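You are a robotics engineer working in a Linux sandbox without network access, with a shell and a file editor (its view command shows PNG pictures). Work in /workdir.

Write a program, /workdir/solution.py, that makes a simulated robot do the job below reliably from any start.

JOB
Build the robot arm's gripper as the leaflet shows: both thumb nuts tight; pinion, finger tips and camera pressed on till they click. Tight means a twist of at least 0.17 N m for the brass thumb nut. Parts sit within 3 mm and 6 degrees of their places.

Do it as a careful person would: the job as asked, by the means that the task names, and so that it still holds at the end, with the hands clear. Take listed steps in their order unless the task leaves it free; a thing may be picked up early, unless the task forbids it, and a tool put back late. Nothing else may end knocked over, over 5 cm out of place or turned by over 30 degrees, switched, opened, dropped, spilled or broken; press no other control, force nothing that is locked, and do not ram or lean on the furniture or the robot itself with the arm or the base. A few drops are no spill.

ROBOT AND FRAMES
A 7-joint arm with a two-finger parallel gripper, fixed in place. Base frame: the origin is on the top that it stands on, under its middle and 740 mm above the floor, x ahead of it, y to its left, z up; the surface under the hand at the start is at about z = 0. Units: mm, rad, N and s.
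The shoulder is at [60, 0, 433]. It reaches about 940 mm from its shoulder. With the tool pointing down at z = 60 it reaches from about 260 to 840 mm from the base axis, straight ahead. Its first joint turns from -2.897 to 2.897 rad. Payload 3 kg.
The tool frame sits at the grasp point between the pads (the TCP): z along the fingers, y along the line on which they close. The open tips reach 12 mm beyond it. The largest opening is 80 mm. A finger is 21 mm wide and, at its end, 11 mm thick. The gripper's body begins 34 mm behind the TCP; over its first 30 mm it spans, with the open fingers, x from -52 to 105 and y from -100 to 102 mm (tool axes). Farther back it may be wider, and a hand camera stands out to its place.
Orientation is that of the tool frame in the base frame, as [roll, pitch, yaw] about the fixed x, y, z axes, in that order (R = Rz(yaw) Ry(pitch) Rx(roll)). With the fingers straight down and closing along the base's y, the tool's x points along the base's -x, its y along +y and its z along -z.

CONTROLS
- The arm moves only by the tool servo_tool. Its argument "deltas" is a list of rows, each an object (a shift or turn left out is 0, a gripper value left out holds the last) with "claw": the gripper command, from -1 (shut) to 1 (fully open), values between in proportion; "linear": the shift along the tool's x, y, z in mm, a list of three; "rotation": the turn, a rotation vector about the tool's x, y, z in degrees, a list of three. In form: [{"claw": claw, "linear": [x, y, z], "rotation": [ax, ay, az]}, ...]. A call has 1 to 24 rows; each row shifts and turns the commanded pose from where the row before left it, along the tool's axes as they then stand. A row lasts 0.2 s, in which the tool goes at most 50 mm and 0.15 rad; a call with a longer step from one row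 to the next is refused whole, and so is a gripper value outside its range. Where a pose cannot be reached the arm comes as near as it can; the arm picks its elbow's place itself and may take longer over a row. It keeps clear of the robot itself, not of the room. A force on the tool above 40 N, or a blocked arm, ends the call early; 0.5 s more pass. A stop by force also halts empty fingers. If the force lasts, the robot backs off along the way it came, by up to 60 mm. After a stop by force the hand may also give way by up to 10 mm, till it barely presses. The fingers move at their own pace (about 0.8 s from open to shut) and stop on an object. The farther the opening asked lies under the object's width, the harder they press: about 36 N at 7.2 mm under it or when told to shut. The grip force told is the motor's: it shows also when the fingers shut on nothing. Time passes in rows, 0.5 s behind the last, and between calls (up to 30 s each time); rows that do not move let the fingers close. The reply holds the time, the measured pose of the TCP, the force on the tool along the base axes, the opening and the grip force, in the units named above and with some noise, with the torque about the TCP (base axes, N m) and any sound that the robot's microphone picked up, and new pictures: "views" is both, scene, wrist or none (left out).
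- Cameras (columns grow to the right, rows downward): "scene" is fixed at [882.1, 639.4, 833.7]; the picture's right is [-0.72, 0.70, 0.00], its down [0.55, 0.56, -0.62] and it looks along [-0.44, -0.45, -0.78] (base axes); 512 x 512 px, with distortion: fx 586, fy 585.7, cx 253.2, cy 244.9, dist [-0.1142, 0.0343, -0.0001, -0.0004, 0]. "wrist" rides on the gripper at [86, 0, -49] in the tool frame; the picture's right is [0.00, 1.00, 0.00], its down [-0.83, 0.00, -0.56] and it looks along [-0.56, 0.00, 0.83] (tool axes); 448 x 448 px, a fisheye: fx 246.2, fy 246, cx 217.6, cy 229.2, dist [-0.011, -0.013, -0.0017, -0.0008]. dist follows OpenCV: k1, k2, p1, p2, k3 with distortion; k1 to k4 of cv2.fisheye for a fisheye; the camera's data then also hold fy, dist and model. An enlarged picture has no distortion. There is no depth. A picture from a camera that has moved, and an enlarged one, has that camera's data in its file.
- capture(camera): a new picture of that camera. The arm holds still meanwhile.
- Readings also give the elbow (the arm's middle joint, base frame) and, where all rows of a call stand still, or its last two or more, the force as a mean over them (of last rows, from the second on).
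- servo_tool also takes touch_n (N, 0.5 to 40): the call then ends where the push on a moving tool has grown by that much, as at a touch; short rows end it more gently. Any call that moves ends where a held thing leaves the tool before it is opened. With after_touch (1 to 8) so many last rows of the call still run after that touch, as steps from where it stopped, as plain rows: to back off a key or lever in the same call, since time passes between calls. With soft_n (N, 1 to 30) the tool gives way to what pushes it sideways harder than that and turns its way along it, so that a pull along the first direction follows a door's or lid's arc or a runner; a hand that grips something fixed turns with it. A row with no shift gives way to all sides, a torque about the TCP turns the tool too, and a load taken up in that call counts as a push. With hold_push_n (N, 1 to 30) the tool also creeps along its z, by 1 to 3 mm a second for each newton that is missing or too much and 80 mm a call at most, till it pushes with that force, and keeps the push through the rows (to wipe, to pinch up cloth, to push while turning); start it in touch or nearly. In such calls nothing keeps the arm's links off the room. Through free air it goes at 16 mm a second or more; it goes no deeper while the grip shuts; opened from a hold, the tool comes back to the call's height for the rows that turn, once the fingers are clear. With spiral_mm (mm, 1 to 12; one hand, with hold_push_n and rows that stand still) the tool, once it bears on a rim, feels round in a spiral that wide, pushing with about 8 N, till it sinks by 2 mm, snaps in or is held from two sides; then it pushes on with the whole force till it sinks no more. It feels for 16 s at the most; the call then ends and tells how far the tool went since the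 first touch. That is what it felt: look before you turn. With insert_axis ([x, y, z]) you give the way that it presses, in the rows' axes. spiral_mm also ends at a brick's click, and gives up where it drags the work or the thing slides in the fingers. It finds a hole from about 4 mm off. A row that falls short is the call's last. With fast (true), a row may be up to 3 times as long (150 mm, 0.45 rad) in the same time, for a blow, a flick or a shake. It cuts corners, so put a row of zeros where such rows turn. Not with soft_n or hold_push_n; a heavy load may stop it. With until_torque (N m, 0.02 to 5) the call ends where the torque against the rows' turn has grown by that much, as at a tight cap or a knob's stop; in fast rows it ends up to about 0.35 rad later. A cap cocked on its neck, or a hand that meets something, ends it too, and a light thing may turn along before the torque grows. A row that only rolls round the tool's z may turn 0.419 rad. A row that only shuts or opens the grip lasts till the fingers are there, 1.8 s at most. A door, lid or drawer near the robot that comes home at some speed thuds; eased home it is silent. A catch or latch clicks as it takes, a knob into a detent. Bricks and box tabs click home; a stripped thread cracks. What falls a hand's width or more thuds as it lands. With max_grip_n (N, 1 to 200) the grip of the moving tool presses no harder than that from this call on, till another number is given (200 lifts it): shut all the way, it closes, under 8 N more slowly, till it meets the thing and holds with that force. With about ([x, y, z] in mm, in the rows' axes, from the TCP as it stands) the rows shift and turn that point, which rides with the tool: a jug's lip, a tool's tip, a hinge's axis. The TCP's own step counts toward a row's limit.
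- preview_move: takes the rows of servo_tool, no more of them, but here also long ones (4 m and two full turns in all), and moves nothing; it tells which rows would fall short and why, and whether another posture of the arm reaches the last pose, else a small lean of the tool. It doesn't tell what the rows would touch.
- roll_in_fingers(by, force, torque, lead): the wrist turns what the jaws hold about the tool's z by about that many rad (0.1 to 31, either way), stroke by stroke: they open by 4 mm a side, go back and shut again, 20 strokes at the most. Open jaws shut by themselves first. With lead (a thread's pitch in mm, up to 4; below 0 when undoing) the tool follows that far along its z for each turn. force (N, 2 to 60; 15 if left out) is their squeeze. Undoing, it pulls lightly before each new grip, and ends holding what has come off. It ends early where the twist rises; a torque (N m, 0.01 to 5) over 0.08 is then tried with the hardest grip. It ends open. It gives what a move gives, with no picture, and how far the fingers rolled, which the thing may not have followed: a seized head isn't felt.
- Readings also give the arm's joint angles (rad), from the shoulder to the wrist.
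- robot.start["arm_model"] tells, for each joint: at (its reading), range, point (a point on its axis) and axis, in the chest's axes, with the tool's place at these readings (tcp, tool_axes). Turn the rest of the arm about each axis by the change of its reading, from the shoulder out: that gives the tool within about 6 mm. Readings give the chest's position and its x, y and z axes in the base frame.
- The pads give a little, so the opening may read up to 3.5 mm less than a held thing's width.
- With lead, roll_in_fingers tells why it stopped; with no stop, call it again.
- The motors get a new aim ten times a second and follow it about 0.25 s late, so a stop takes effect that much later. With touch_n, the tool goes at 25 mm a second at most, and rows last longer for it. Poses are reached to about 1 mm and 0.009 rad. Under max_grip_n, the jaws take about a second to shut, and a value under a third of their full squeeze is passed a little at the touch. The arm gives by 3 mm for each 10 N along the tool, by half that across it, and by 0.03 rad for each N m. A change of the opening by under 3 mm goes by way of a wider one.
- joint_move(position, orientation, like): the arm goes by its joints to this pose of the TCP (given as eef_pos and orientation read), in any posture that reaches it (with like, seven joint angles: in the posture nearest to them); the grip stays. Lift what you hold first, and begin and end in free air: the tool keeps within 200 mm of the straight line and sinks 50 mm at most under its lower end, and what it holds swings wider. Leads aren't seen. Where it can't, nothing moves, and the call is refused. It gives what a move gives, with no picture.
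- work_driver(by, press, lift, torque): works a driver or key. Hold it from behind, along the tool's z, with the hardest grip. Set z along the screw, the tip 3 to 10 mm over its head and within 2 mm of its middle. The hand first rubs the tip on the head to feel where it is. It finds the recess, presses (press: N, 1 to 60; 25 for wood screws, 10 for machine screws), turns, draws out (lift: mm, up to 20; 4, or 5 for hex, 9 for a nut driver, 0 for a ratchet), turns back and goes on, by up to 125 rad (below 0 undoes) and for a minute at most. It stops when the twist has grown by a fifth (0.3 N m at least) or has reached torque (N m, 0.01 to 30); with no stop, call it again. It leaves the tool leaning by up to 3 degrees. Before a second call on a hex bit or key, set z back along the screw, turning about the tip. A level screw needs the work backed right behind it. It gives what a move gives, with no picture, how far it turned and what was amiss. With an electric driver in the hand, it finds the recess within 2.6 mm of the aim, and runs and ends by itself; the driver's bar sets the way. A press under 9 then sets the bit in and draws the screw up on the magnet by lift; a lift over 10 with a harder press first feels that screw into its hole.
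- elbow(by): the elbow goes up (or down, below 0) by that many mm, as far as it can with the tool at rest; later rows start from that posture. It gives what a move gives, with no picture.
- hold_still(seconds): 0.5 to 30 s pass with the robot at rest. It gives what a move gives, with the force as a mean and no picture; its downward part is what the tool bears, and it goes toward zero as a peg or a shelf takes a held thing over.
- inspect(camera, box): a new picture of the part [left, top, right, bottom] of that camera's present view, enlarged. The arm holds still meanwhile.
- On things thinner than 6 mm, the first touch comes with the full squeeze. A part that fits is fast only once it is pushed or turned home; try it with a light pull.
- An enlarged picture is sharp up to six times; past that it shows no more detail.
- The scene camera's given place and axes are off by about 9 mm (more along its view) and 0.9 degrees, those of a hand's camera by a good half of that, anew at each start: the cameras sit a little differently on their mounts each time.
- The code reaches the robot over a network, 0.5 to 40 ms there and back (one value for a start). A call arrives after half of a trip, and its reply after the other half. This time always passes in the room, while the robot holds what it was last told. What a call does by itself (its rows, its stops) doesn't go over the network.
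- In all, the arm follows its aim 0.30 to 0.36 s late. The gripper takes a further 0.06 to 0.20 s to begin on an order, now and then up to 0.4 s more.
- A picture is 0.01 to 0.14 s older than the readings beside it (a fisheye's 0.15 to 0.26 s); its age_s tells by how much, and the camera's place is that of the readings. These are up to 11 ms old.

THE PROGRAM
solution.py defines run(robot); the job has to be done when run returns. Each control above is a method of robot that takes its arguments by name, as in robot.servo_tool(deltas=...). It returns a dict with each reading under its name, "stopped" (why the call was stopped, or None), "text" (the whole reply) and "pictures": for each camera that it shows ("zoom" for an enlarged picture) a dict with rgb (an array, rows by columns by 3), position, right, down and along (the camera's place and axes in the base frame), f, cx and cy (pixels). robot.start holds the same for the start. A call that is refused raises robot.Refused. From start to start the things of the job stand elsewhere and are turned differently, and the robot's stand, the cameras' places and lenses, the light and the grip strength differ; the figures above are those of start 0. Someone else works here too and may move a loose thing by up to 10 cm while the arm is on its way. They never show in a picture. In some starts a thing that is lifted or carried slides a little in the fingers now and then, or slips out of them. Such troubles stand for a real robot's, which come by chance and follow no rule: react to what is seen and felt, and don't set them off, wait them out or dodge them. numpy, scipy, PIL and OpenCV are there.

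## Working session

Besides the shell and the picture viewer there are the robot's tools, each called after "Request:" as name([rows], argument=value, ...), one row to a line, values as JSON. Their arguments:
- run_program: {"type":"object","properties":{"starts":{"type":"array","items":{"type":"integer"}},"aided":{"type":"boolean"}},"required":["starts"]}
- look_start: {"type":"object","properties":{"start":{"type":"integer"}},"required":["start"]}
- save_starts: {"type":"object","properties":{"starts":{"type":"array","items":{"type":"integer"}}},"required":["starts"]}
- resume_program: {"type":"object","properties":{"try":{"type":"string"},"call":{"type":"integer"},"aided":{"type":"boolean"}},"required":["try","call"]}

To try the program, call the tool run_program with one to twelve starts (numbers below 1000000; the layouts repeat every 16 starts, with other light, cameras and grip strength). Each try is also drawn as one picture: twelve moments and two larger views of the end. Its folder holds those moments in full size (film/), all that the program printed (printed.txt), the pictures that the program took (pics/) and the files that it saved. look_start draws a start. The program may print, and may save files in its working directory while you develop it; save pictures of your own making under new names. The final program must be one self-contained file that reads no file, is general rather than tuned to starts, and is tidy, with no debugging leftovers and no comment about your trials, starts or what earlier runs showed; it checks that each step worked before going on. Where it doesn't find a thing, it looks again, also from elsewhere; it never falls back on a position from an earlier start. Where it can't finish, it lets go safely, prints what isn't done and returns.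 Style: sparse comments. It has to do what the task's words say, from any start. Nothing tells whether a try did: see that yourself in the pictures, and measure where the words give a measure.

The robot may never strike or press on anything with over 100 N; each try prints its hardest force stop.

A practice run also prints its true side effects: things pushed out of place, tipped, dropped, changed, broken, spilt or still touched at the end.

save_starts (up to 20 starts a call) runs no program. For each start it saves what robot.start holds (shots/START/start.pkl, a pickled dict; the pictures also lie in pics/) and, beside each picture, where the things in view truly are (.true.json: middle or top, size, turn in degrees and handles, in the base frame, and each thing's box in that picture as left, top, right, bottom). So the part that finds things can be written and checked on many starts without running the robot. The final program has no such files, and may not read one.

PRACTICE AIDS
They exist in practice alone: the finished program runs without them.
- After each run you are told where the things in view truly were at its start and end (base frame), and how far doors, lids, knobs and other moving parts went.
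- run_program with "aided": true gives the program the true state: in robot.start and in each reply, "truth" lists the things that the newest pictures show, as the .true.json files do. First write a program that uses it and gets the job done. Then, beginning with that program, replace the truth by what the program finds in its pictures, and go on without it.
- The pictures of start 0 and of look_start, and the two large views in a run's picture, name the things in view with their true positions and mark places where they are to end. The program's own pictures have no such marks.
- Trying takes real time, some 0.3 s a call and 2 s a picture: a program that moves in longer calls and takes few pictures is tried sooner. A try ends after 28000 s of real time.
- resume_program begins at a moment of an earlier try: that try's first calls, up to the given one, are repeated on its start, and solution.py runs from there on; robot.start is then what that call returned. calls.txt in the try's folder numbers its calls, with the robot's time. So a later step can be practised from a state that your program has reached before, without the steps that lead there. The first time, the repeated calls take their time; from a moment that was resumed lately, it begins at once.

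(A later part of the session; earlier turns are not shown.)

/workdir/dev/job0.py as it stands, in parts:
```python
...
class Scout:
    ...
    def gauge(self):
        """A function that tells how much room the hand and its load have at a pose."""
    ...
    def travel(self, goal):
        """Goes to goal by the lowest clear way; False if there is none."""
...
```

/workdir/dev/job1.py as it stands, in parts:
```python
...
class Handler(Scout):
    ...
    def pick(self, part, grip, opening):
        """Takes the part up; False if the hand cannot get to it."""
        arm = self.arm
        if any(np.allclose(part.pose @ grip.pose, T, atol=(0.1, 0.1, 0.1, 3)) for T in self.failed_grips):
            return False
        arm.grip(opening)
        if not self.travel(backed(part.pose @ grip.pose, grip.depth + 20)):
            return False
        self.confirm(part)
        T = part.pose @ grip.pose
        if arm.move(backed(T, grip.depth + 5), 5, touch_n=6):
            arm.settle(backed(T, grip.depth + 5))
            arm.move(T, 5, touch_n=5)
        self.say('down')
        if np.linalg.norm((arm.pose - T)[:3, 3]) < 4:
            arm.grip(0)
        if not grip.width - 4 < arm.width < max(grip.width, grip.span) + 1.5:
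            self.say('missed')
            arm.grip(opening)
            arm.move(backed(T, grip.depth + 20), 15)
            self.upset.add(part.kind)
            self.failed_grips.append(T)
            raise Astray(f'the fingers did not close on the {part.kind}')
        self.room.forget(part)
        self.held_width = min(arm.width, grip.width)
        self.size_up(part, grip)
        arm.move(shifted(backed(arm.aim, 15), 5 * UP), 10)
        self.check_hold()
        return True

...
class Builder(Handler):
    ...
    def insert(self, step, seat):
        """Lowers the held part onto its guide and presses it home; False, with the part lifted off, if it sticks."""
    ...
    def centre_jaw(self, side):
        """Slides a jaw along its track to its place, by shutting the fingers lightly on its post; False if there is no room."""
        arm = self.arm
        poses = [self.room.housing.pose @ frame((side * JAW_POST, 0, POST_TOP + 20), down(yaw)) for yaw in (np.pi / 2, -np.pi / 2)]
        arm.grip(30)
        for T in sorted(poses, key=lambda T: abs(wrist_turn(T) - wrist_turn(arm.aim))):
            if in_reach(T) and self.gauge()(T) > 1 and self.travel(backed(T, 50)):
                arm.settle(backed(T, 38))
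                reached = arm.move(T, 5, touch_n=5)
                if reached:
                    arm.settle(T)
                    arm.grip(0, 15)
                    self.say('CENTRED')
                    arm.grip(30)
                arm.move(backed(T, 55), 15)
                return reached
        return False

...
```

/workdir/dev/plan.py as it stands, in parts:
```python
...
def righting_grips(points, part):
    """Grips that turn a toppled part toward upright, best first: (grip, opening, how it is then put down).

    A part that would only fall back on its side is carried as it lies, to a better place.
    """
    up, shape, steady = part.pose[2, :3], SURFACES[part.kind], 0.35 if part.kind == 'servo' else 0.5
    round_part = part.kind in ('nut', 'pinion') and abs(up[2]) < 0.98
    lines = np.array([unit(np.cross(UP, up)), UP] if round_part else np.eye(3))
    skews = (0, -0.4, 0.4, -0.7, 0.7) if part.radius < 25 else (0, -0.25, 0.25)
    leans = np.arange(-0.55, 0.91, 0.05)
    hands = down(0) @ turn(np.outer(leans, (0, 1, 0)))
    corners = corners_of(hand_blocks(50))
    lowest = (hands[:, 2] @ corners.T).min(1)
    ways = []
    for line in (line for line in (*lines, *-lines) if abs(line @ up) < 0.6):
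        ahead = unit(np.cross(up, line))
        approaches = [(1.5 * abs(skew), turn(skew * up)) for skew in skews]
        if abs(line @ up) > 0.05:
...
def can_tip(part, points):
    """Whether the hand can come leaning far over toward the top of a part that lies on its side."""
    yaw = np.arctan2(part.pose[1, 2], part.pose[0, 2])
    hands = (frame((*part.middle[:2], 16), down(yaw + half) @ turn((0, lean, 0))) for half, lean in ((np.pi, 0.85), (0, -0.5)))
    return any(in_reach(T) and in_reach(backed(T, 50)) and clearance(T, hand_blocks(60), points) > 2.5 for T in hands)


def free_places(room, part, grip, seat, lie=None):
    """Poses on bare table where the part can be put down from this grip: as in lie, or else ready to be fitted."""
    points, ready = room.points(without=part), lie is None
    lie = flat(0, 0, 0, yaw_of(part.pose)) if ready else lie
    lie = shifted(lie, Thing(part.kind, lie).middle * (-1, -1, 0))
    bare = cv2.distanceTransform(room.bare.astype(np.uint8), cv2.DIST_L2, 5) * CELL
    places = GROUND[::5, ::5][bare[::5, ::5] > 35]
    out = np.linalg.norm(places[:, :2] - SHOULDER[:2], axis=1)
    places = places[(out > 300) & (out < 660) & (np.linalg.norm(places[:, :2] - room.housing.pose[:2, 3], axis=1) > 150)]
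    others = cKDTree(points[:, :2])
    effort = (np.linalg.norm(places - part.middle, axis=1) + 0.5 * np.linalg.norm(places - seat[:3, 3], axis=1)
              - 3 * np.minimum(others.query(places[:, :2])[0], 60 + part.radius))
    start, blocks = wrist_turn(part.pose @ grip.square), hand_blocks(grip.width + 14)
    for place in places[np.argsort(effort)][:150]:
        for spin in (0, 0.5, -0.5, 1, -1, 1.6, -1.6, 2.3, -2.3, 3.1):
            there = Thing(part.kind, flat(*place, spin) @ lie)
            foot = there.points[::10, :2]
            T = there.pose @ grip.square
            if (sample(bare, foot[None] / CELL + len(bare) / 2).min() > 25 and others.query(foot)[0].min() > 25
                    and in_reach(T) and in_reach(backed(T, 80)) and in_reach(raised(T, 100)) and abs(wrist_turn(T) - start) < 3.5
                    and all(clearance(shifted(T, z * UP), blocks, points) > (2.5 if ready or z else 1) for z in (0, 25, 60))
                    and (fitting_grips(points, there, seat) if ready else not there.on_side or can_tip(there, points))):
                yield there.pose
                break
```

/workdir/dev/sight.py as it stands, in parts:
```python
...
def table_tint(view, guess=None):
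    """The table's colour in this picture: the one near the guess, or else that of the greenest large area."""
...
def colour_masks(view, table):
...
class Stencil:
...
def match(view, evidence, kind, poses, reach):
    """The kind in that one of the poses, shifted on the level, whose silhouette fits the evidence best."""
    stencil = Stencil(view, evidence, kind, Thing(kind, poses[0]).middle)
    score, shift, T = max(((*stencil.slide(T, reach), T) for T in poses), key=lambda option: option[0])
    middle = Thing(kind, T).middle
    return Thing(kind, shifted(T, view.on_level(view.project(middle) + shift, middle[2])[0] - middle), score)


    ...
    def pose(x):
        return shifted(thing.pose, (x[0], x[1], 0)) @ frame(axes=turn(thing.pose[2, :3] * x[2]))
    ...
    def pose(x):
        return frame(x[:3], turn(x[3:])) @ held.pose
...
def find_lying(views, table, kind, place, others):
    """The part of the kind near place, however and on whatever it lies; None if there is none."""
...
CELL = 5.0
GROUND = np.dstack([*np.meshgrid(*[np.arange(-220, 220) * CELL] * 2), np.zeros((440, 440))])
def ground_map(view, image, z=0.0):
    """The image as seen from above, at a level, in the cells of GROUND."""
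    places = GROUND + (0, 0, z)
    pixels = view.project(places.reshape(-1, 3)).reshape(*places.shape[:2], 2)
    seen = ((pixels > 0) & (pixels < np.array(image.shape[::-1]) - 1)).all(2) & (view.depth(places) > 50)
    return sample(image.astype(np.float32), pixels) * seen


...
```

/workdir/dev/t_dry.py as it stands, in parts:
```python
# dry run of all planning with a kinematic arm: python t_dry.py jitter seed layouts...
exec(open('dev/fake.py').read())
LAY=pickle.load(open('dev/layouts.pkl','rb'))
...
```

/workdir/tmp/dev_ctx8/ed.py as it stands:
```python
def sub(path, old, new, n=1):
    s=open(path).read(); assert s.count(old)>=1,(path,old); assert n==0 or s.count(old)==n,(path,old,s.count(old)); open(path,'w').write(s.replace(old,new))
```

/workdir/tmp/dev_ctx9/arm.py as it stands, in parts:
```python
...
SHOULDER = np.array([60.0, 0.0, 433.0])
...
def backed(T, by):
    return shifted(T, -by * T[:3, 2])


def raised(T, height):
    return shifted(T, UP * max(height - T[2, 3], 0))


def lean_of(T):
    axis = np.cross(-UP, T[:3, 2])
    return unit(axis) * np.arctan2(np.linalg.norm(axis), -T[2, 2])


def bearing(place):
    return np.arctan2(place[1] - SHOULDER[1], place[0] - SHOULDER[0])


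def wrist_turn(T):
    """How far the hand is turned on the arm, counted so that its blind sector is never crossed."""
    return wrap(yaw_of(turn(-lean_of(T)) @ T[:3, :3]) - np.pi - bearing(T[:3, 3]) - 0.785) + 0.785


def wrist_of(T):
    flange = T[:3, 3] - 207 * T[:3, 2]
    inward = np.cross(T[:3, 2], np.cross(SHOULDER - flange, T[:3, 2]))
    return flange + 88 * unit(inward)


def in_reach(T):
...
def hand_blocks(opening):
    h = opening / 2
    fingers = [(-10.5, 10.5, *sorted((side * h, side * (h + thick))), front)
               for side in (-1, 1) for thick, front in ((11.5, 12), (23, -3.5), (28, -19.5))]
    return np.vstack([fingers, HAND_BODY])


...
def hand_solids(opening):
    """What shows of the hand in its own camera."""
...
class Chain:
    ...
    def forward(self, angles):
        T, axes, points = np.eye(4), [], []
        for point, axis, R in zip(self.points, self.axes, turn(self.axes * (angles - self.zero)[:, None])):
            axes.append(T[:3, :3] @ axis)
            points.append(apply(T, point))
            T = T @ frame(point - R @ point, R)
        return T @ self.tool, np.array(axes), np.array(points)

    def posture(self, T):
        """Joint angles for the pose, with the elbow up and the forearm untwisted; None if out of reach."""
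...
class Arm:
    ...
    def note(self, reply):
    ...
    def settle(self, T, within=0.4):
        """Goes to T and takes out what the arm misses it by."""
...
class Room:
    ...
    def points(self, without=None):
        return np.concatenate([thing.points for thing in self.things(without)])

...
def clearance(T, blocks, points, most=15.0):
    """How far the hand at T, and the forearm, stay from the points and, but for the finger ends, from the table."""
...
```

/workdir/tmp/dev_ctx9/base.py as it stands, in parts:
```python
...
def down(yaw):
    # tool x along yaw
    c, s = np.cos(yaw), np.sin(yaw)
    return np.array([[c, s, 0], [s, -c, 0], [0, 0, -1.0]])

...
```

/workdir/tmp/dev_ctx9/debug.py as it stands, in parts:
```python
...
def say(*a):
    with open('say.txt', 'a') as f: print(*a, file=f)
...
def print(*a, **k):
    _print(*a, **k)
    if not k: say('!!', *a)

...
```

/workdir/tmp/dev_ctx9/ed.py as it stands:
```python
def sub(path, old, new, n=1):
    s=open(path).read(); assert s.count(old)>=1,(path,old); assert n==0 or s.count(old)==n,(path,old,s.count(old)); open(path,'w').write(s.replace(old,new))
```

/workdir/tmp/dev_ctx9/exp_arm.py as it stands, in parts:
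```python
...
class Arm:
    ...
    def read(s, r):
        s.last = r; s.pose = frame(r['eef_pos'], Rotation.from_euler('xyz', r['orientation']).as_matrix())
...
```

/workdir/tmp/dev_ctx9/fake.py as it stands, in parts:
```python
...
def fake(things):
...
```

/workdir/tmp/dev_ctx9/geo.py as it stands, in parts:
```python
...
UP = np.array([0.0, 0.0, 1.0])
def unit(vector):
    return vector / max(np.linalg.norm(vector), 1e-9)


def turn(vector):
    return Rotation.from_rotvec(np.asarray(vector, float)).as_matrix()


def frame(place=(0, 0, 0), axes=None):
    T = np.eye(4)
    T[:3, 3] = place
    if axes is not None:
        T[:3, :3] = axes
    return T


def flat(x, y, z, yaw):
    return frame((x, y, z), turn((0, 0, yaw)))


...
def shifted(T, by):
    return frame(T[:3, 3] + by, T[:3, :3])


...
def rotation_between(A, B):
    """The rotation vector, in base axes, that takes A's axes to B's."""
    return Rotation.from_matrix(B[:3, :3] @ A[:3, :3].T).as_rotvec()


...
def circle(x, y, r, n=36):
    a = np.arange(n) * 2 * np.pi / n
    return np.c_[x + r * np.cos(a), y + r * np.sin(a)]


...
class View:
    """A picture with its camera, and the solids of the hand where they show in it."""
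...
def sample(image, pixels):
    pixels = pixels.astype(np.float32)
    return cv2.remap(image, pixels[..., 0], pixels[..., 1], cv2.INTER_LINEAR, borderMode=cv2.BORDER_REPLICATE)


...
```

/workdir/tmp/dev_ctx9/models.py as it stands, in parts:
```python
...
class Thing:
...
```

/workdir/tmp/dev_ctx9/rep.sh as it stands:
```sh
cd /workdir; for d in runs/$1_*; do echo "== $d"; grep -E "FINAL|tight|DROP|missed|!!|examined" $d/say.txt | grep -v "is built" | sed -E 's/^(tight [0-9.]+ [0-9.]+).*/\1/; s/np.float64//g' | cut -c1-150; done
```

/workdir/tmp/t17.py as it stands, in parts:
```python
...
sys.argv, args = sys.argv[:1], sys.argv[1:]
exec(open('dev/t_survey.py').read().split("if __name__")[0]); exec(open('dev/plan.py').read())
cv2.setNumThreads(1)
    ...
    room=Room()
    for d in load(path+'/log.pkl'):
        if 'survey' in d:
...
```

```bash
cd /workdir; for s in 134 136; do echo "--- $s"; awk '/INJECT drop/{p=1} p' runs/053_start$s/say.txt | sed 's/np.float64//g' | cut -c1-150 | uniq -c | head -40; done; echo; awk '/== thumb nut 2/{p=1} p' runs/053_start133/say.txt | sed 's/np.float64//g' | cut -c1-150 | head -30; grep -H -A3 "CENTRED\|INJECT jaw" runs/053_start13[23]/say.txt | cut -c1-170 | head -60
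```

```text
--- 134
      1 INJECT drop [16. 83.]
      1 DROPPED 142.8 [15.3 82.8 96. ] F [-0.2  0.4 -0.1] w 0.0
      1 !! Pinion: the pinion slipped out of the fingers.
      1 examined pinion [ 492.7 -213.7   16.8] up [ 0.48  0.6  -0.63] low 0.0 0.89 3 [('pinion', [493.0, -213.0, 16.0], 120.0, 128)]
      1 !! Pinion: the hand cannot get at the pinion.
      1 examined pinion [ 492.8 -213.7   16.9] up [ 0.47  0.62 -0.63] low 0.0 0.9 3 [('pinion', [493.0, -213.0, 16.0], 120.0, 128)]
      1 !! Pinion: the hand cannot get at the pinion.
      1 examined pinion [ 492.7 -213.6   16.9] up [ 0.48  0.61 -0.63] low 0.0 0.9 3 [('pinion', [493.0, -213.0, 16.0], 120.0, 128)]
      1 !! Pinion: the hand cannot get at the pinion.
      1 examined pinion [ 492.7 -213.6   16.9] up [ 0.48  0.6  -0.64] low 0.0 0.83 3 [('pinion', [493.0, -213.0, 16.0], 120.0, 128)]
      1 !! Pinion: the hand cannot get at the pinion.
      1 examined pinion [ 492.5 -213.3   16.8] up [ 0.48  0.61 -0.63] low 0.0 0.71 3 [('pinion', [493.0, -213.0, 16.0], 120.0, 128)]
      1 !! Pinion: the hand cannot get at the pinion.
      1 examined pinion nothing 3
      1 !! Stopped: no loose pinion was found.
      1 !! Not fitted: pinion, jaw 1, jaw 2, bridge plate, thumb nut 1, thumb nut 2, finger tip 1, finger tip 2, camera.
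--- 136
      1 INJECT drop [100.  81.]
      1 DROPPED 138.3 [100.7  80.6  94.9] F [ 0.2 -0.2 -0.6] w 0.1
      1 !! Pinion: the pinion slipped out of the fingers.
      1 examined pinion nothing 3
      1 examined pinion [462.4 269.    5.1] up [-0. -0. -1.] low 0.0 0.85 3 [('pinion', [463.0, 269.0, 6.0], 13.0, 180)]
      1 shift pinion ((2.93), 'lean', (0.7), 'left', (1.89))
      1 close [0.1 0.3] -0.002 1.0
      1 down 192.5 [-30.7  90.2  18.1] F [0.  0.3 0.2] w 54.6
      1 missed 193.8 [-30.7  92.5  19.2] F [-0.5  2.8  1.3] w 24.1
      1 !! Pinion: the fingers did not close on the pinion.
      1 examined pinion [464.9 265.8   5.3] up [-0.    0.01 -1.  ] low 0.0 0.89 3 [('pinion', [464.0, 266.0, 6.0], 31.0, 179)]
      1 !! Pinion: the hand cannot get at the pinion.
      1 examined pinion [464.5 265.9   5.3] up [-0.01 -0.01 -1.  ] low 0.0 0.83 3 [('pinion', [464.0, 266.0, 6.0], 31.0, 179)]
      1 !! Pinion: the hand cannot get at the pinion.
      1 examined pinion [464.6 265.8   5.7] up [ 0.03 -0.   -1.  ] low 0.0 0.75 3 [('pinion', [464.0, 266.0, 6.0], 31.0, 179)]
      1 !! Pinion: the hand cannot get at the pinion.
      1 examined pinion nothing 3
      1 !! Stopped: no loose pinion was found.
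      1 !! Not fitted: pinion, jaw 1, jaw 2, bridge plate, thumb nut 1, thumb nut 2, finger tip 1, finger tip 2, camera.

== thumb nut 2 815.3
located nut [283.3 240.8] 0 0.92 1.0
close [0.1 0.5] 0.013 0.96
down 833.4 [-166.9  102.2   14.8] F [ 0.9 -0.3  0.5] w 38.4
held [ 0.5  0.  -0.7] [ 0.  -0.2 -0. ] 0.96 w 23.6 24.3 ('true', array([ 0. , -0.3,  0. ]), 0)
INJECT drop [-114.   -2.]
DROPPED 846.1 [-114.4   -3.    95.6] F [ 0.1  0.1 -0.1] w 0.2
!! Thumb nut 2: the nut slipped out of the fingers.
examined nut nothing 3
examined nut nothing 1
located nut [329.9 -72.9] 4 0.31 0.41
located nut [329.8 -72.9] 4 0.31 0.43
examined nut nothing 1
located nut [330.7 -72.7] 8 0.31 0.3
located nut [330.  -72.8] -4 0.31 0.43
examined nut nothing 3
!! Stopped: no loose nut was found.
!! Not fitted: thumb nut 2, finger tip 1, finger tip 2, camera.
runs/053_start132/say.txt:INJECT jaw off
runs/053_start132/say.txt-slide [0. 0. 0.] [ 0. -0.  0.] 0.0 0.91 0.9 ('true', array([-0.1, -0.1,  0.4]), 0) 
runs/053_start132/say.txt-in 240.3 [34.6  0.1 96. ] F [ 0.8  1.2 -0.4] w 15.1 stopped in row 4: the force on the tool changed by
runs/053_start132/say.txt-pressed, left 16.0 242.2 [35.1  0.2 89.3] F [1.2 0.6 0.2] w 15.1
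--
runs/053_start132/say.txt:CENTRED 851.4 [41.3 -0.2 78.7] F [-3.5  0.6  0.3] w 9.2
runs/053_start132/say.txt-INJECT push True
runs/053_start132/say.txt-== finger tip 1 854.4
runs/053_start132/say.txt-located tip [382.1  53.6] -7 0.92 1.0
--
runs/053_start132/say.txt:CENTRED 974.2 [-37.7   0.1  79. ] F [-0.4  0.8  0.3] w 9.2
runs/053_start132/say.txt-shift tip (np.float64(0.49), 'lean', np.float64(0.9), 'left', np.float64(0.12))
runs/053_start132/say.txt-close [-0.1 -0.2] 0.01 0.98
runs/053_start132/say.txt-down 993.9 [-27.5 175.6  20.1] F [0.5 0.3 0.2] w 28.1
--
runs/053_start133/say.txt:INJECT jaw off
runs/053_start133/say.txt-slide [0.2 0.  0.3] [ 0.    -0.061  0.   ] 5.3 0.99 0.99 ('true', array([-0.5,  0.1,  1.7]), 3) SLID
runs/053_start133/say.txt-in 466.6 [34.   0.5 72.5] F [-1.9  0.   0.7] w 15.0 stopped in row 10: the force on the tool changed b
runs/053_start133/say.txt-pressed, left -0.7 468.5 [34.   0.5 72.5] F [-2.  -0.   4.1] w 15.0
--
runs/053_start133/say.txt:CENTRED 488.9 [37.   0.1 78.9] F [-2.5 -0.4  0.8] w 9.0
runs/053_start133/say.txt-seated [-3.3 -0.3] 0.008 0.92 [(array([-1. , 12. , 63.3]), 0.0, 0)]
runs/053_start133/say.txt-== jaw 2 492.9
runs/053_start133/say.txt-located jaw [564.9 277.6] 14 0.76 0.92
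```

```bash
cd /workdir; python3 - <<'E'
import re,glob
from collections import Counter
C={}
n=0
for f in sorted(glob.glob('runs/0[45]*/say.txt')):
    r=int(f[5:8])
    if r<42 or r in (50,): continue
    n+=1
    L=open(f).read().split('\n')
    for i,l in enumerate(L):
        if l.startswith('DROPPED') and not L[i-1].startswith('INJECT'):
            kind=re.search(r'the (\w+) slipped',L[i+1]); 
            if not kind: continue
            kind=kind[1]; seq=[]
            for m in L[i+2:]:
                if m.startswith(('==','DROPPED','INJECT')): break
                if m.startswith('examined'):
                    u=re.search(r'up \[(.*?)\]',m)
                    if u: seq.append(round(float(u[1].split()[2]),1))
                if m.startswith('!! Stopped'): seq.append('FAIL')
            prev=[p for p in L[:i] if p.startswith(('examined '+kind,'located '+kind))][-1]
            u=re.search(r'up \[(.*?)\]',prev)
            C.setdefault(kind,[]).append(('*' if u and float(u[1].split()[2])<0.9 else '')+f[5:8]+'_'+f[14:-8]+str(seq).replace(' ',''))
print(n)
for k,v in C.items(): print(k,*v)
E
```

```text
94
servo 042_39[1.0] 042_46[-0.0,1.0] 046_66[-0.1,-0.0,0.0,1.0] 046_73[0.0,'FAIL'] 048_95[-0.4,1.0,-0.0,0.0,-0.0,-0.0] *048_95[-0.3,-0.6,-0.9,-0.9,-0.9,-0.9,-0.5,'FAIL'] 049_100[1.0] 049_95[1.0] 051_117[0.0,-0.0,0.0,0.0,1.0,1.0,1.0,1.0,1.0,1.0,1.0] 051_117[1.0,'FAIL'] 053_130[0.0,-0.0,-0.0,-0.0,-0.0,0.0,0.0,-0.0] *053_130[-0.0,0.0,0.0,0.0,0.0,'FAIL']
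pinion 042_39[1.0,1.0] 042_39[1.0,1.0,1.0,1.0,1.0,1.0,1.0,1.0,'FAIL'] 045_54[] 048_94[1.0] 052_131[] *053_133[-0.0,1.0]
jaw 042_46[1.0] 045_54[1.0] 045_54[0.9,1.0] 046_68[1.0] 047_67[1.0] 047_73[1.0] 047_79[0.9,0.9,1.0] 047_79[-0.0,1.0] 048_94[0.0,1.0] 049_95[1.0,0.0,1.0] 051_119[0.0,1.0] 052_126[0.8,1.0] 052_130[1.0,0.8,0.8,0.8,0.8,0.8,1.0] 053_135[0.0,-0.0] *053_135[0.0,1.0,0.9] *053_135[0.9,1.0] 053_135[1.0]
nut 042_63[1.0] 042_63['FAIL'] 046_64[1.0] 046_68[-1.0,0.0,1.0] 046_71[1.0,1.0] 047_82[-1.0,-0.0,1.0] 048_94[1.0] 049_106[1.0] 049_95[1.0] 051_111[1.0] 052_124[1.0] 052_125[1.0] 052_127[1.0] 053_135[-1.0,-1.0,-0.0,1.0] 053_135[1.0]
tip 045_47[1.0,1.0] 045_47[1.0] 045_47[] 048_88[1.0] 048_93[1.0] 049_99[-1.0,-0.0] *049_99[-0.0,1.0] 051_110[1.0] 052_117[1.0] 052_126[1.0]
bridge 048_92[-0.8,1.0,1.0] 049_108[1.0] 052_117[1.0] 052_117[1.0,1.0]
camera 051_120[1.0] 051_120[1.0,1.0] 052_127[0.0,0.0,-0.0,'FAIL'] *053_132[0.0,1.0]
```

```bash
cd /workdir; cat > tmp/t18.py <<'E'
exec(open('dev/fake.py').read())
np.set_printoptions(precision=2,suppress=True)
def load(path):
    f=open(path,'rb')
    while True:
        try: yield pickle.load(f)
        except EOFError: return
def view_of(d):
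    v=View(d['picture']); v.pose=d['pose']; v.tool=d['tool']; v.width=d['width']
    v.hand=[(s,v.tool) for s in hand_solids(d['width'])]; return v
L=list(load(sys.argv[1]+'/log.pkl'))
b=Builder(R); arm=b.arm; room=b.room
for d in L:
    if 'survey' in d:
        v=view_of(d['survey']); room.bare |= ground_map(v, colour_masks(v, table_tint(v))['table']) > 0.5
recs=[d for d in L if 'examine' in d]
def go(T,a=None):
    a=arm.chain.posture(T) if a is None else a
    if a is not None: arm.angles=a
    arm.aim=arm.pose=T.copy(); return True
arm.follow=lambda poses,**k: go(poses[-1]); arm.swing=go
for i in map(int,sys.argv[2].split(',')):
    d=recs[i]; others=[Thing(*t) for t in d['others']]
    part=find_lying([view_of(v) for v in d['examine']], d['table'], d['part'][0], Thing(*d['part']).middle, others)
    k=[t.kind for t in others].index('wall')+1
    room.fixed=others[:k]; room.loose=others[k:]+[part]; room.housing=next(t for t in others if t.kind=='housing'); seat=room.housing.pose@flat(0,0,7,0)
    print(i,part.kind,part.middle,part.pose[:3,2]); t0=time.time()
    for grip,opening,lie in islice(righting_grips(room.points(part),part),int(sys.argv[3])):
        there=next(free_places(room,part,grip,seat,lie),None)
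        go(d['examine'][-1]['tool']); arm.width=opening
        A=backed(part.pose@grip.pose,grip.depth+20)
        print('  ',[round(float(x),2) for x in grip.note[::2]],'w',round(grip.width),'at',grip.square[:3,3].round(),'y',grip.square[:3,1].round(1),'place',None if there is None else there[:3,3].round(),'room',round(b.gauge()(A),1),'posture',arm.chain.posture(A) is not None,'travel',b.travel(A),round(time.time()-t0))
E
cat dev/fake.py | head -30; python3 tmp/t18.py runs/053_start130 2,3,4,10 4
```

```text
import sys,json,pickle,time
exec(''.join(open(f'dev/{n}.py').read() for n in ('geo','models','sight','arm','plan','job0')))
DEBUG=lambda **k:None
say=lambda *a:None
Scout.say=lambda *a:None
exec(open('dev/job1.py').read())
np.set_printoptions(precision=2,suppress=True,linewidth=200)
def load(path):
    f=open(path,'rb')
    while True:
        try: yield pickle.load(f)
        except EOFError: return
class R:
    start=pickle.load(open('shots/1/start.pkl','rb'))
    Refused=ValueError
def fake(things):
    b=Builder(R); arm=b.arm
    b.room.fixed=[t for t in things if t.kind in('stand','housing','peg','leaflet','wall')]
    b.room.housing=b.room.fixed[1]
    b.room.loose=[t for t in things if t not in b.room.fixed]
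    def along(c):
        if len(c)>1: arm.aim=arm.pose=c[-1]; arm.angles=arm.chain.posture(c[-1]) if not np.allclose(c[0],c[-1]) else arm.angles
        return True
    def swing(T,a): arm.aim=arm.pose=T; arm.angles=a; return True
    arm.along,arm.swing=along,swing
    return b
def place(b,T): b.arm.aim=b.arm.pose=T; b.arm.angles=b.arm.chain.posture(T)
2 servo [275.41 224.94  10.  ] [ 0.85 -0.53 -0.  ]
   [0.47, 0.5, 0.22] w 40 at [-10.  11.  14.] y [-1.  0.  0.] place [523. 414.   2.] room 15.0 posture True travel True 4
   [0.65, 0.7, 0.32] w 40 at [-10.  16.  11.] y [1. 0. 0.] place [275. 238.   3.] room 15.0 posture True travel True 4
   [0.76, 0.0, 1.57] w 40 at [-10.   4.  15.] y [1. 0. 0.] place [261. 246.  10.] room 15.0 posture True travel True 4
   [0.77, 0.0, 1.57] w 37 at [-21.   4.  19.] y [0. 0. 1.] place [261. 246.  10.] room 15.0 posture True travel True 4
3 servo [510.96 435.18  10.  ] [-0.8  0.6 -0. ]
   [0.5, 0.4, 0.27] w 40 at [-10.   9.  14.] y [-1.  0.  0.] place None room 15.0 posture True travel True 4
   [0.76, 0.0, 1.57] w 40 at [-10.   4.  15.] y [1. 0. 0.] place [475. 430.  10.] room 15.0 posture True travel True 5
   [0.77, 0.0, 1.57] w 37 at [-21.   4.  19.] y [0. 0. 1.] place [551. 375.  10.] room 15.0 posture True travel True 5
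   [0.77, 0.0, 1.57] w 40 at [-10.   4.  13.] y [-1.  0.  0.] place [551. 375.  10.] room 15.0 posture True travel True 5
4 servo [549.68 400.01  10.  ] [-0.42  0.91 -0.  ]
   [0.47, 0.5, 0.22] w 40 at [-10.  11.  14.] y [-1.  0.  0.] place [429. 439.   2.] room 15.0 posture False travel False 4
   [0.76, 0.0, 1.57] w 40 at [-10.   4.  15.] y [1. 0. 0.] place [551. 375.  10.] room 15.0 posture True travel True 4
   [0.77, 0.0, 1.57] w 37 at [-21.   4.  19.] y [0. 0. 1.] place [551. 375.  10.] room 15.0 posture True travel True 4
   [0.77, 0.0, 1.57] w 40 at [-10.   4.  13.] y [-1.  0.  0.] place [551. 375.  10.] room 15.0 posture True travel True 4
10 servo [550.06 399.6   10.  ] [0.59 0.81 0.  ]
   [0.47, 0.5, 0.22] w 40 at [-10.  11.  14.] y [-1.  0.  0.] place None room 15.0 posture True travel True 4
   [0.76, 0.0, 1.57] w 40 at [-10.   4.  15.] y [1. 0. 0.] place [528. 387.  10.] room 15.0 posture True travel True 4
   [0.77, 0.0, 1.57] w 37 at [-21.   4.  19.] y [0. 0. 1.] place [528. 387.  10.] room 15.0 posture True travel True 4
   [0.77, 0.0, 1.57] w 40 at [-10.   4.  13.] y [-1.  0.  0.] place [528. 387.  10.] room 15.0 posture True travel True 4
```

```bash
cd /workdir; cat > tmp/t19.py <<'E'
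exec(open('dev/fake.py').read())
b=Builder(R); ch=b.arm.chain
print(ch.limits)
def ik(T,n,f5):
    angles = np.array([bearing(wrist_of(T)), 0.4, 0, 2.2, 0, 0.5, -wrist_turn(T)])
    freedom = np.diag([1, 1, 0.3, 1, f5, 1, 1])
    for i in range(n):
        now, axes, points = ch.forward(angles)
        miss = np.r_[(T - now)[:3, 3] / 300, rotation_between(now, T)]
        if np.linalg.norm(miss) < 1e-3: return angles,i
        J = np.vstack([np.cross(axes, now[:3, 3] - points).T / 300, axes.T])
        step = freedom @ J.T @ np.linalg.solve(J @ freedom @ J.T + 0.002 * np.eye(6), miss)
        angles = np.clip(angles + step / max(np.abs(step).max() / 0.3, 1), ch.limits[0] + 0.04, ch.limits[1] - 0.04)
    return angles,None
# map: for each distance and lean direction (tool points: 0 = outward), in_reach / IK
for lean in (-0.5,0.85):
    print('lean',lean)
    for r in (250,300,350,400,450,500,550,600,650,700):
        row=''
        for a in np.arange(0,360,15):
            yaw=np.radians(a)+(np.pi if lean<0 else 0)
            T=frame((60+r,0,20),down(yaw)@turn((0,lean,0))); B=backed(T,50)
            i=in_reach(T) and in_reach(B); k=ch.posture(T) is not None and ch.posture(B) is not None
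            row+={(1,1):'#',(1,0):'!',(0,1):'+',(0,0):'.'}[int(i),int(k)]
        print(r,row)
T=frame((0,0,0),down(0)@turn((0,.85,0))); print(T[:3,2])
E
python3 tmp/t19.py
```

```text
[[-2.86 -1.73 -2.86  0.1  -2.86 -0.58 -3.65]
 [ 2.86  1.73  2.86  3.04  2.86  3.12  2.08]]
lean -0.5
250 .....++#######+..+++....
300 ....+++#######+..++++...
350 ....++########+..##++...
400 ...+++########+..##+++..
450 ...+++########+..##+++..
500 ..++##########+..!###++.
550 .+############+..!#####+
600 ##############+..!!#####
650 ############+#+..!!#####
700 #########........!######
lean 0.85
250 ...+++#############+++..
300 ...+++#############+++..
350 ...+++#############+++..
400 ...+++#############+++..
450 ...+++#############+++..
500 ...++###############++..
550 ...++###############++..
600 ...++#####.....#####+++.
650 ..+++###+.......+###+++.
700 ..+++##...........###++.
[ 0.75  0.   -0.66]
```

```bash
cd /workdir; cat >> tmp/t18.py <<'E'
if len(sys.argv)>4:
    grip,opening,lie=next(righting_grips(room.points(part),part))
    points=room.points(part); blocks=hand_blocks(grip.width+14)
    T=lie@grip.square; print(T, np.linalg.norm(lean_of(T)), [clearance(shifted(T,z*UP)@np.eye(4),blocks,points[:1]+5000) for z in (0,25,60)])
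    bare = cv2.distanceTransform(room.bare.astype(np.uint8), cv2.DIST_L2, 5) * CELL
    places = GROUND[::5, ::5][bare[::5, ::5] > 35]
    out = np.linalg.norm(places[:, :2] - SHOULDER[:2], axis=1)
    places = places[(out > 300) & (out < 660) & (np.linalg.norm(places[:, :2] - room.housing.pose[:2, 3], axis=1) > 150)]
    print(len(places))
    lie = shifted(lie, Thing(part.kind, lie).middle * (-1, -1, 0)); others = cKDTree(points[:, :2])
    from collections import Counter
    C=Counter()
    for place in places:
        for spin in (0, 0.5, -0.5, 1, -1, 1.6, -1.6, 2.3, -2.3, 3.1):
            there = Thing(part.kind, flat(*place, spin) @ lie); foot = there.points[::10, :2]; T = there.pose @ grip.square
            why=('bare' if sample(bare, foot[None] / CELL + len(bare) / 2).min() <= 25 else 'other' if others.query(foot)[0].min() <= 25 else 'reach' if not (in_reach(T) and in_reach(backed(T, 80)) and in_reach(raised(T, 100))) else 'clear' if not all(clearance(shifted(T, z * UP), blocks, points) > (2.5 if z else 1) for z in (0, 25, 60)) else 'ok')
            C[why]+=1
    print(C)
    im=(room.bare*120).astype(np.uint8); 
    for p in points: 
        x,y=(p[:2]/CELL+220).astype(int)
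        if 0<=x<440 and 0<=y<440: im[y,x]=200
    for p in places: im[int(p[1]/CELL+220),int(p[0]/CELL+220)]=255
    cv2.imwrite('tmp/a.png',cv2.resize(im[::-1],None,fx=2,fy=2,interpolation=0))
E
python3 tmp/t18.py runs/053_start130 3 1 x
```

```text
3 servo [510.96 435.18  10.  ] [-0.8  0.6 -0. ]
   [0.5, 0.4, 0.27] w 40 at [-10.   9.  14.] y [-1.  0.  0.] place None room 15.0 posture True travel True 4
[[-0.5   0.6  -0.63  0.  ]
 [ 0.37  0.8   0.47  0.  ]
 [ 0.78  0.   -0.62 18.61]
 [ 0.    0.    0.    1.  ]] 0.900000000000001 [np.float64(1.9468358101757346), 15.0, 15.0]
55
Counter({'reach': 200, 'bare': 182, 'clear': 152, 'other': 16})
```

View /workdir/tmp/a.png

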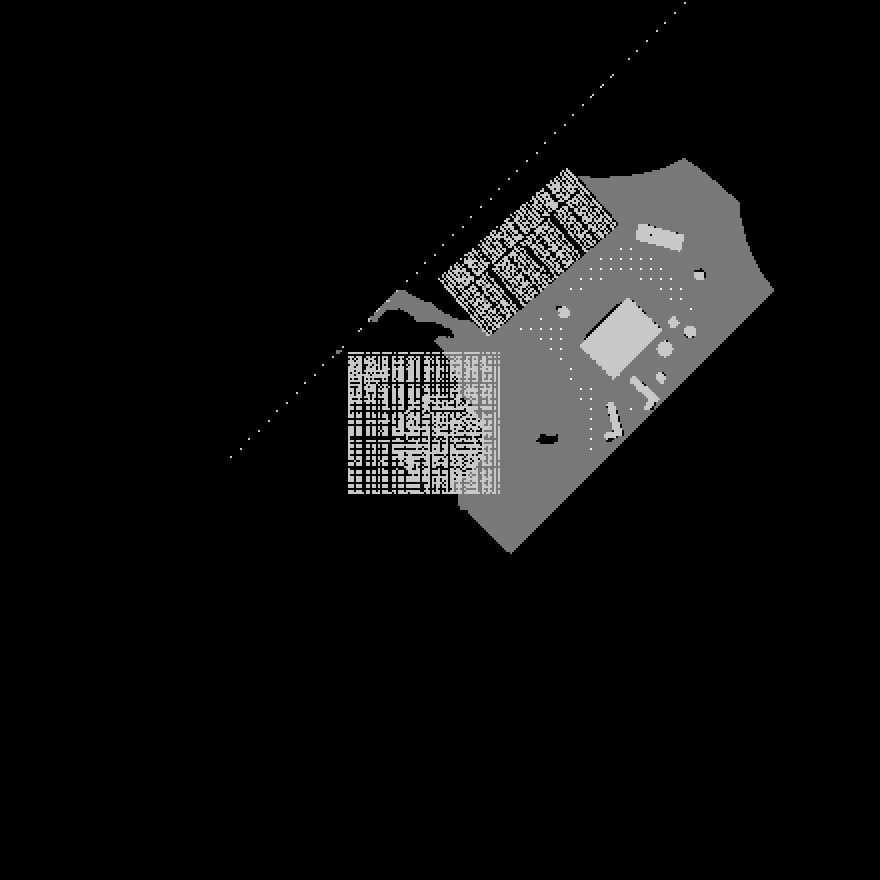

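```bash
cd /workdir; python3 - <<'E'
import re,glob
rows={}
for f in sorted(glob.glob('runs/0[45]*/say.txt')):
    L=open(f).read().replace('np.float64','').split('\n'); up=None; note=None; done=False
    for l in L:
        if l.startswith('examined'):
            u=re.search(r'up \[(.*?)\]',l)
            if u:
                new=round(float(u[1].split()[2]),1)
                if note and done: rows.setdefault(l.split()[1],[]).append((up,note,new))
                up=new; note=None; done=False
        m=re.match(r"shift \w+ \(\((.*?)\), 'lean', \((.*?)\), 'left', \((.*?)\)\)",l)
        if m: note=(float(m[2]),float(m[3])); done=False
        if l.startswith('set down'): done=True
from collections import Counter
for k,v in rows.items(): print(k, ' '.join(f'[{a+0:.1f} {n[0]}/{n[1]}->{b+0:.1f}]x{c}' for (a,n,b),c in sorted(Counter(v).items())))
E
```

```text
jaw [0.0 0.0/1.57->0.0]x1 [0.0 0.37/0.83->1.0]x1 [0.0 0.5/0.16->1.0]x1 [0.0 0.5/0.17->1.0]x1 [0.0 0.7/0.32->1.0]x1 [0.0 0.9/0.11->1.0]x1 [0.8 0.0/0.1->1.0]x1 [0.8 0.01/0.06->1.0]x1 [0.8 0.1/0.1->1.0]x1 [0.8 0.3/0.1->0.8]x1 [0.8 0.4/0.1->1.0]x2 [0.8 0.6/0.01->1.0]x1 [0.9 0.1/0.09->1.0]x1 [0.9 0.4/0.09->1.0]x2 [0.9 0.5/0.48->0.9]x1
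pinion [-1.0 0.0/2.24->-1.0]x1 [-1.0 0.2/2.04->-1.0]x1 [-1.0 0.6/1.99->-1.0]x1 [-1.0 0.7/1.89->-1.0]x3 [-1.0 0.7/1.94->-1.0]x3 [-1.0 0.9/1.69->0.0]x3 [0.0 0.4/0.27->1.0]x1 [0.0 0.5/0.18->1.0]x1 [0.0 0.5/0.2->1.0]x1 [0.2 0.0/0.44->0.2]x1 [0.2 0.0/0.49->0.3]x1 [0.3 0.2/0.21->1.0]x1 [1.0 0.02/0.06->1.0]x1
servo [-0.1 0.44/0.39->0.0]x1 [0.0 0.0/1.57->0.0]x12 [0.0 0.2/0.47->0.0]x2 [0.0 0.2/0.5->0.0]x1 [0.0 0.5/0.17->1.0]x1 [0.0 0.5/0.21->1.0]x1 [0.0 0.5/0.22->0.0]x1 [0.0 0.5/0.52->0.0]x1 [0.0 0.6/0.43->1.0]x1
nut [-1.0 0.3/2.04->-1.0]x1 [-1.0 0.5/1.99->0.0]x1 [-1.0 0.8/1.75->0.0]x1 [-1.0 0.8/1.79->0.0]x1 [0.0 0.3/0.36->1.0]x1 [0.0 0.3/0.37->1.0]x1 [0.0 0.5/0.17->1.0]x1
bridge [1.0 0.25/0.05->1.0]x1
tip [-1.0 0.9/1.69->0.0]x1 [0.0 0.2/0.47->1.0]x2 [0.0 0.2/1.57->0.0]x1 [0.0 0.5/0.17->1.0]x1 [0.0 0.9/0.12->1.0]x1
camera [0.0 0.0/1.57->0.0]x1 [0.0 0.9/0.12->1.0]x1
```

```bash
cd /workdir; python3 - <<'E'
import sys; sys.path.insert(0,'dev')
from ed import sub
sub('dev/job1.py','''by shutting the fingers lightly on its post; False if there is no room."""''','''with the fingers shut on its post; False if there is no room."""''')
sub('dev/job1.py','POST_TOP + 20), down(yaw))','POST_TOP + 18.5), down(yaw))')
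sub('dev/job1.py','''                    arm.settle(T)
                    arm.grip(0, 15)
''','''                    arm.grip(0)
                    arm.settle(T)
''')
sub('dev/plan.py','''    return any(in_reach(T) and in_reach(backed(T, 50)) and clearance(T, hand_blocks(60), points) > 2.5 for T in hands)
''','''    return all(in_reach(T) and in_reach(backed(T, 50)) and abs(wrist_turn(T) - 0.785) < 2.2
               and clearance(T, hand_blocks(60), points) > 2.5 for T in hands)
''')
sub('dev/plan.py','''    places = places[(out > 300) & (out < 660) & (np.linalg.norm(places[:, :2] - room.housing.pose[:2, 3], axis=1) > 150)]
''','''    aside = np.linalg.norm(places[:, :2] - room.housing.pose[:2, 3], axis=1)
    places = places[(np.abs(out - 480) < 180) & (aside > 150) if ready else (np.abs(out - 470) < 290) & (aside > 120)]
''')
sub('dev/plan.py','''    for place in places[np.argsort(effort)][:150]:
        for spin in (0, 0.5, -0.5, 1, -1, 1.6, -1.6, 2.3, -2.3, 3.1):
''','''    for place in places[np.argsort(effort)][:150 if ready else 400]:
        for spin in sorted(np.arange(-7, 7) * np.pi / 7, key=abs):
''')
sub('dev/plan.py','''    round_part = part.kind in ('nut', 'pinion') and abs(up[2]) < 0.98
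    lines = np.array([unit(np.cross(UP, up)), UP] if round_part else np.eye(3))
    skews = (0, -0.4, 0.4, -0.7, 0.7) if part.radius < 25 else (0, -0.25, 0.25)
''','''    lines, skews = np.eye(3), (0, -0.4, 0.4, -0.7, 0.7) if part.radius < 25 else (0, -0.25, 0.25)
    if part.kind in ('nut', 'pinion') and abs(up[2]) < 0.98:
        lines = np.array([unit(np.cross(UP, up)), UP])
    elif part.kind in ('nut', 'pinion'):
        lines, skews = np.c_[circle(0, 0, 1, 16)[:8], np.zeros(8)], (0,)
''')
E
python3 tmp/t18.py runs/053_start130 2,3,4,10 2;  python3 tmp/t18.py runs/053_start136 1,2 4; python3 tmp/t18.py runs/053_start143 0,1,3,4 4
```

```text
2 servo [275.41 224.94  10.  ] [ 0.85 -0.53 -0.  ]
   [0.47, 0.5, 0.22] w 40 at [-10.  11.  14.] y [-1.  0.  0.] place [258. 192.   2.] room 15.0 posture True travel True 5
   [0.65, 0.7, 0.32] w 40 at [-10.  16.  11.] y [1. 0. 0.] place [251. 213.   3.] room 15.0 posture True travel True 5
3 servo [510.96 435.18  10.  ] [-0.8  0.6 -0. ]
   [0.5, 0.4, 0.27] w 40 at [-10.   9.  14.] y [-1.  0.  0.] place [694. 315.   3.] room 15.0 posture True travel True 5
   [0.76, 0.0, 1.57] w 40 at [-10.   4.  15.] y [1. 0. 0.] place [504. 414.  10.] room 15.0 posture True travel True 6
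4 servo [549.68 400.01  10.  ] [-0.42  0.91 -0.  ]
   [0.47, 0.5, 0.22] w 40 at [-10.  11.  14.] y [-1.  0.  0.] place [693. 316.   2.] room 15.0 posture False travel False 5
   [0.76, 0.0, 1.57] w 40 at [-10.   4.  15.] y [1. 0. 0.] place [505. 415.  10.] room 15.0 posture True travel True 5
10 servo [550.06 399.6   10.  ] [0.59 0.81 0.  ]
   [0.47, 0.5, 0.22] w 40 at [-10.  11.  14.] y [-1.  0.  0.] place [309. 119.   2.] room 15.0 posture True travel True 5
   [0.76, 0.0, 1.57] w 40 at [-10.   4.  15.] y [1. 0. 0.] place [508. 443.  10.] room 15.0 posture True travel True 5
1 pinion [462.43 268.99   5.1 ] [-0. -0. -1.]
   [2.44, 0.7, 1.89] w 36 at [ 1.  2. -7.] y [ 0.9 -0.4  0. ] place [556. 325.  21.] room 15.0 posture True travel True 5
2 pinion [464.9  265.82   5.28] [-0.    0.01 -1.  ]
0 pinion [364.31 421.51   5.1 ] [ 0.  0. -1.]
   [2.41, 0.5, 1.74] w 36 at [ 4.  2. -6.] y [-0.4  0.9  0. ] place [244. 650.  20.] room 6.4 posture True travel True 6
   [2.51, 0.2, 2.04] w 36 at [ 2.  1. -4.] y [-0.4  0.9  0. ] place [422. 529.  21.] room 15.0 posture True travel True 6
   [2.55, 0.5, 2.09] w 36 at [ 1.  0. -6.] y [ 0.4 -0.9  0. ] place [422. 429.  21.] room 8.6 posture True travel True 6
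   [2.68, 0.0, 2.24] w 36 at [ 1.  0. -3.] y [-0.4  0.9  0. ] place [422. 529.  21.] room 9.7 posture True travel True 7
1 pinion [442.84 409.2    5.1 ] [-0.  0. -1.]
   [2.24, 0.5, 1.74] w 36 at [-1. -0. -7.] y [-0.4  0.9  0. ] place None room 10.9 posture True travel True 9
   [2.38, 0.7, 1.89] w 36 at [-1. -0. -7.] y [ 0.4 -0.9  0. ] place [428. 430.  21.] room 15.0 posture True travel True 9
   [2.42, 0.3, 1.94] w 36 at [-2. -1. -5.] y [-0.4  0.9  0. ] place [448. 480.  21.] room 15.0 posture True travel True 9
   [2.55, 0.5, 2.09] w 36 at [ 0.  1. -6.] y [ 0.9 -0.4  0. ] place [446. 453.  21.] room 15.0 posture True travel True 10
3 pinion [479.08 474.12   5.1 ] [-0. -0. -1.]
   [2.24, 0.5, 1.74] w 36 at [-1. -0. -7.] y [-0.4  0.9  0. ] place None room 15.0 posture True travel True 8
   [2.24, 0.5, 1.74] w 36 at [-0. -1. -7.] y [-0.9  0.4  0. ] place None room 15.0 posture False travel False 12
   [2.26, 0.9, 1.69] w 36 at [ 1.  3. -7.] y [ 0.9 -0.4  0. ] place [406. 599.  19.] room 15.0 posture True travel True 14
   [2.37, 0.9, 1.69] w 33 at [ 8.  8. -7.] y [ 0.7 -0.7  0. ] place [456. 549.  19.] room 10.2 posture True travel True 15
4 pinion [451.83 480.08   5.1 ] [ 0.  0. -1.]
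   [2.24, 0.5, 1.74] w 36 at [-0.  1. -7.] y [0.9 0.4 0. ] place None room 15.0 posture True travel True 9
   [2.24, 0.5, 1.74] w 36 at [ 0.  1. -7.] y [ 0.9 -0.4  0. ] place None room 9.0 posture True travel True 13
   [2.24, 0.5, 1.74] w 36 at [ 1.  0. -7.] y [ 0.4 -0.9  0. ] place None room 6.1 posture True travel True 17
   [2.24, 0.5, 1.74] w 36 at [-0. -1. -7.] y [-0.9  0.4  0. ] place None room 13.0 posture True travel True 21
```

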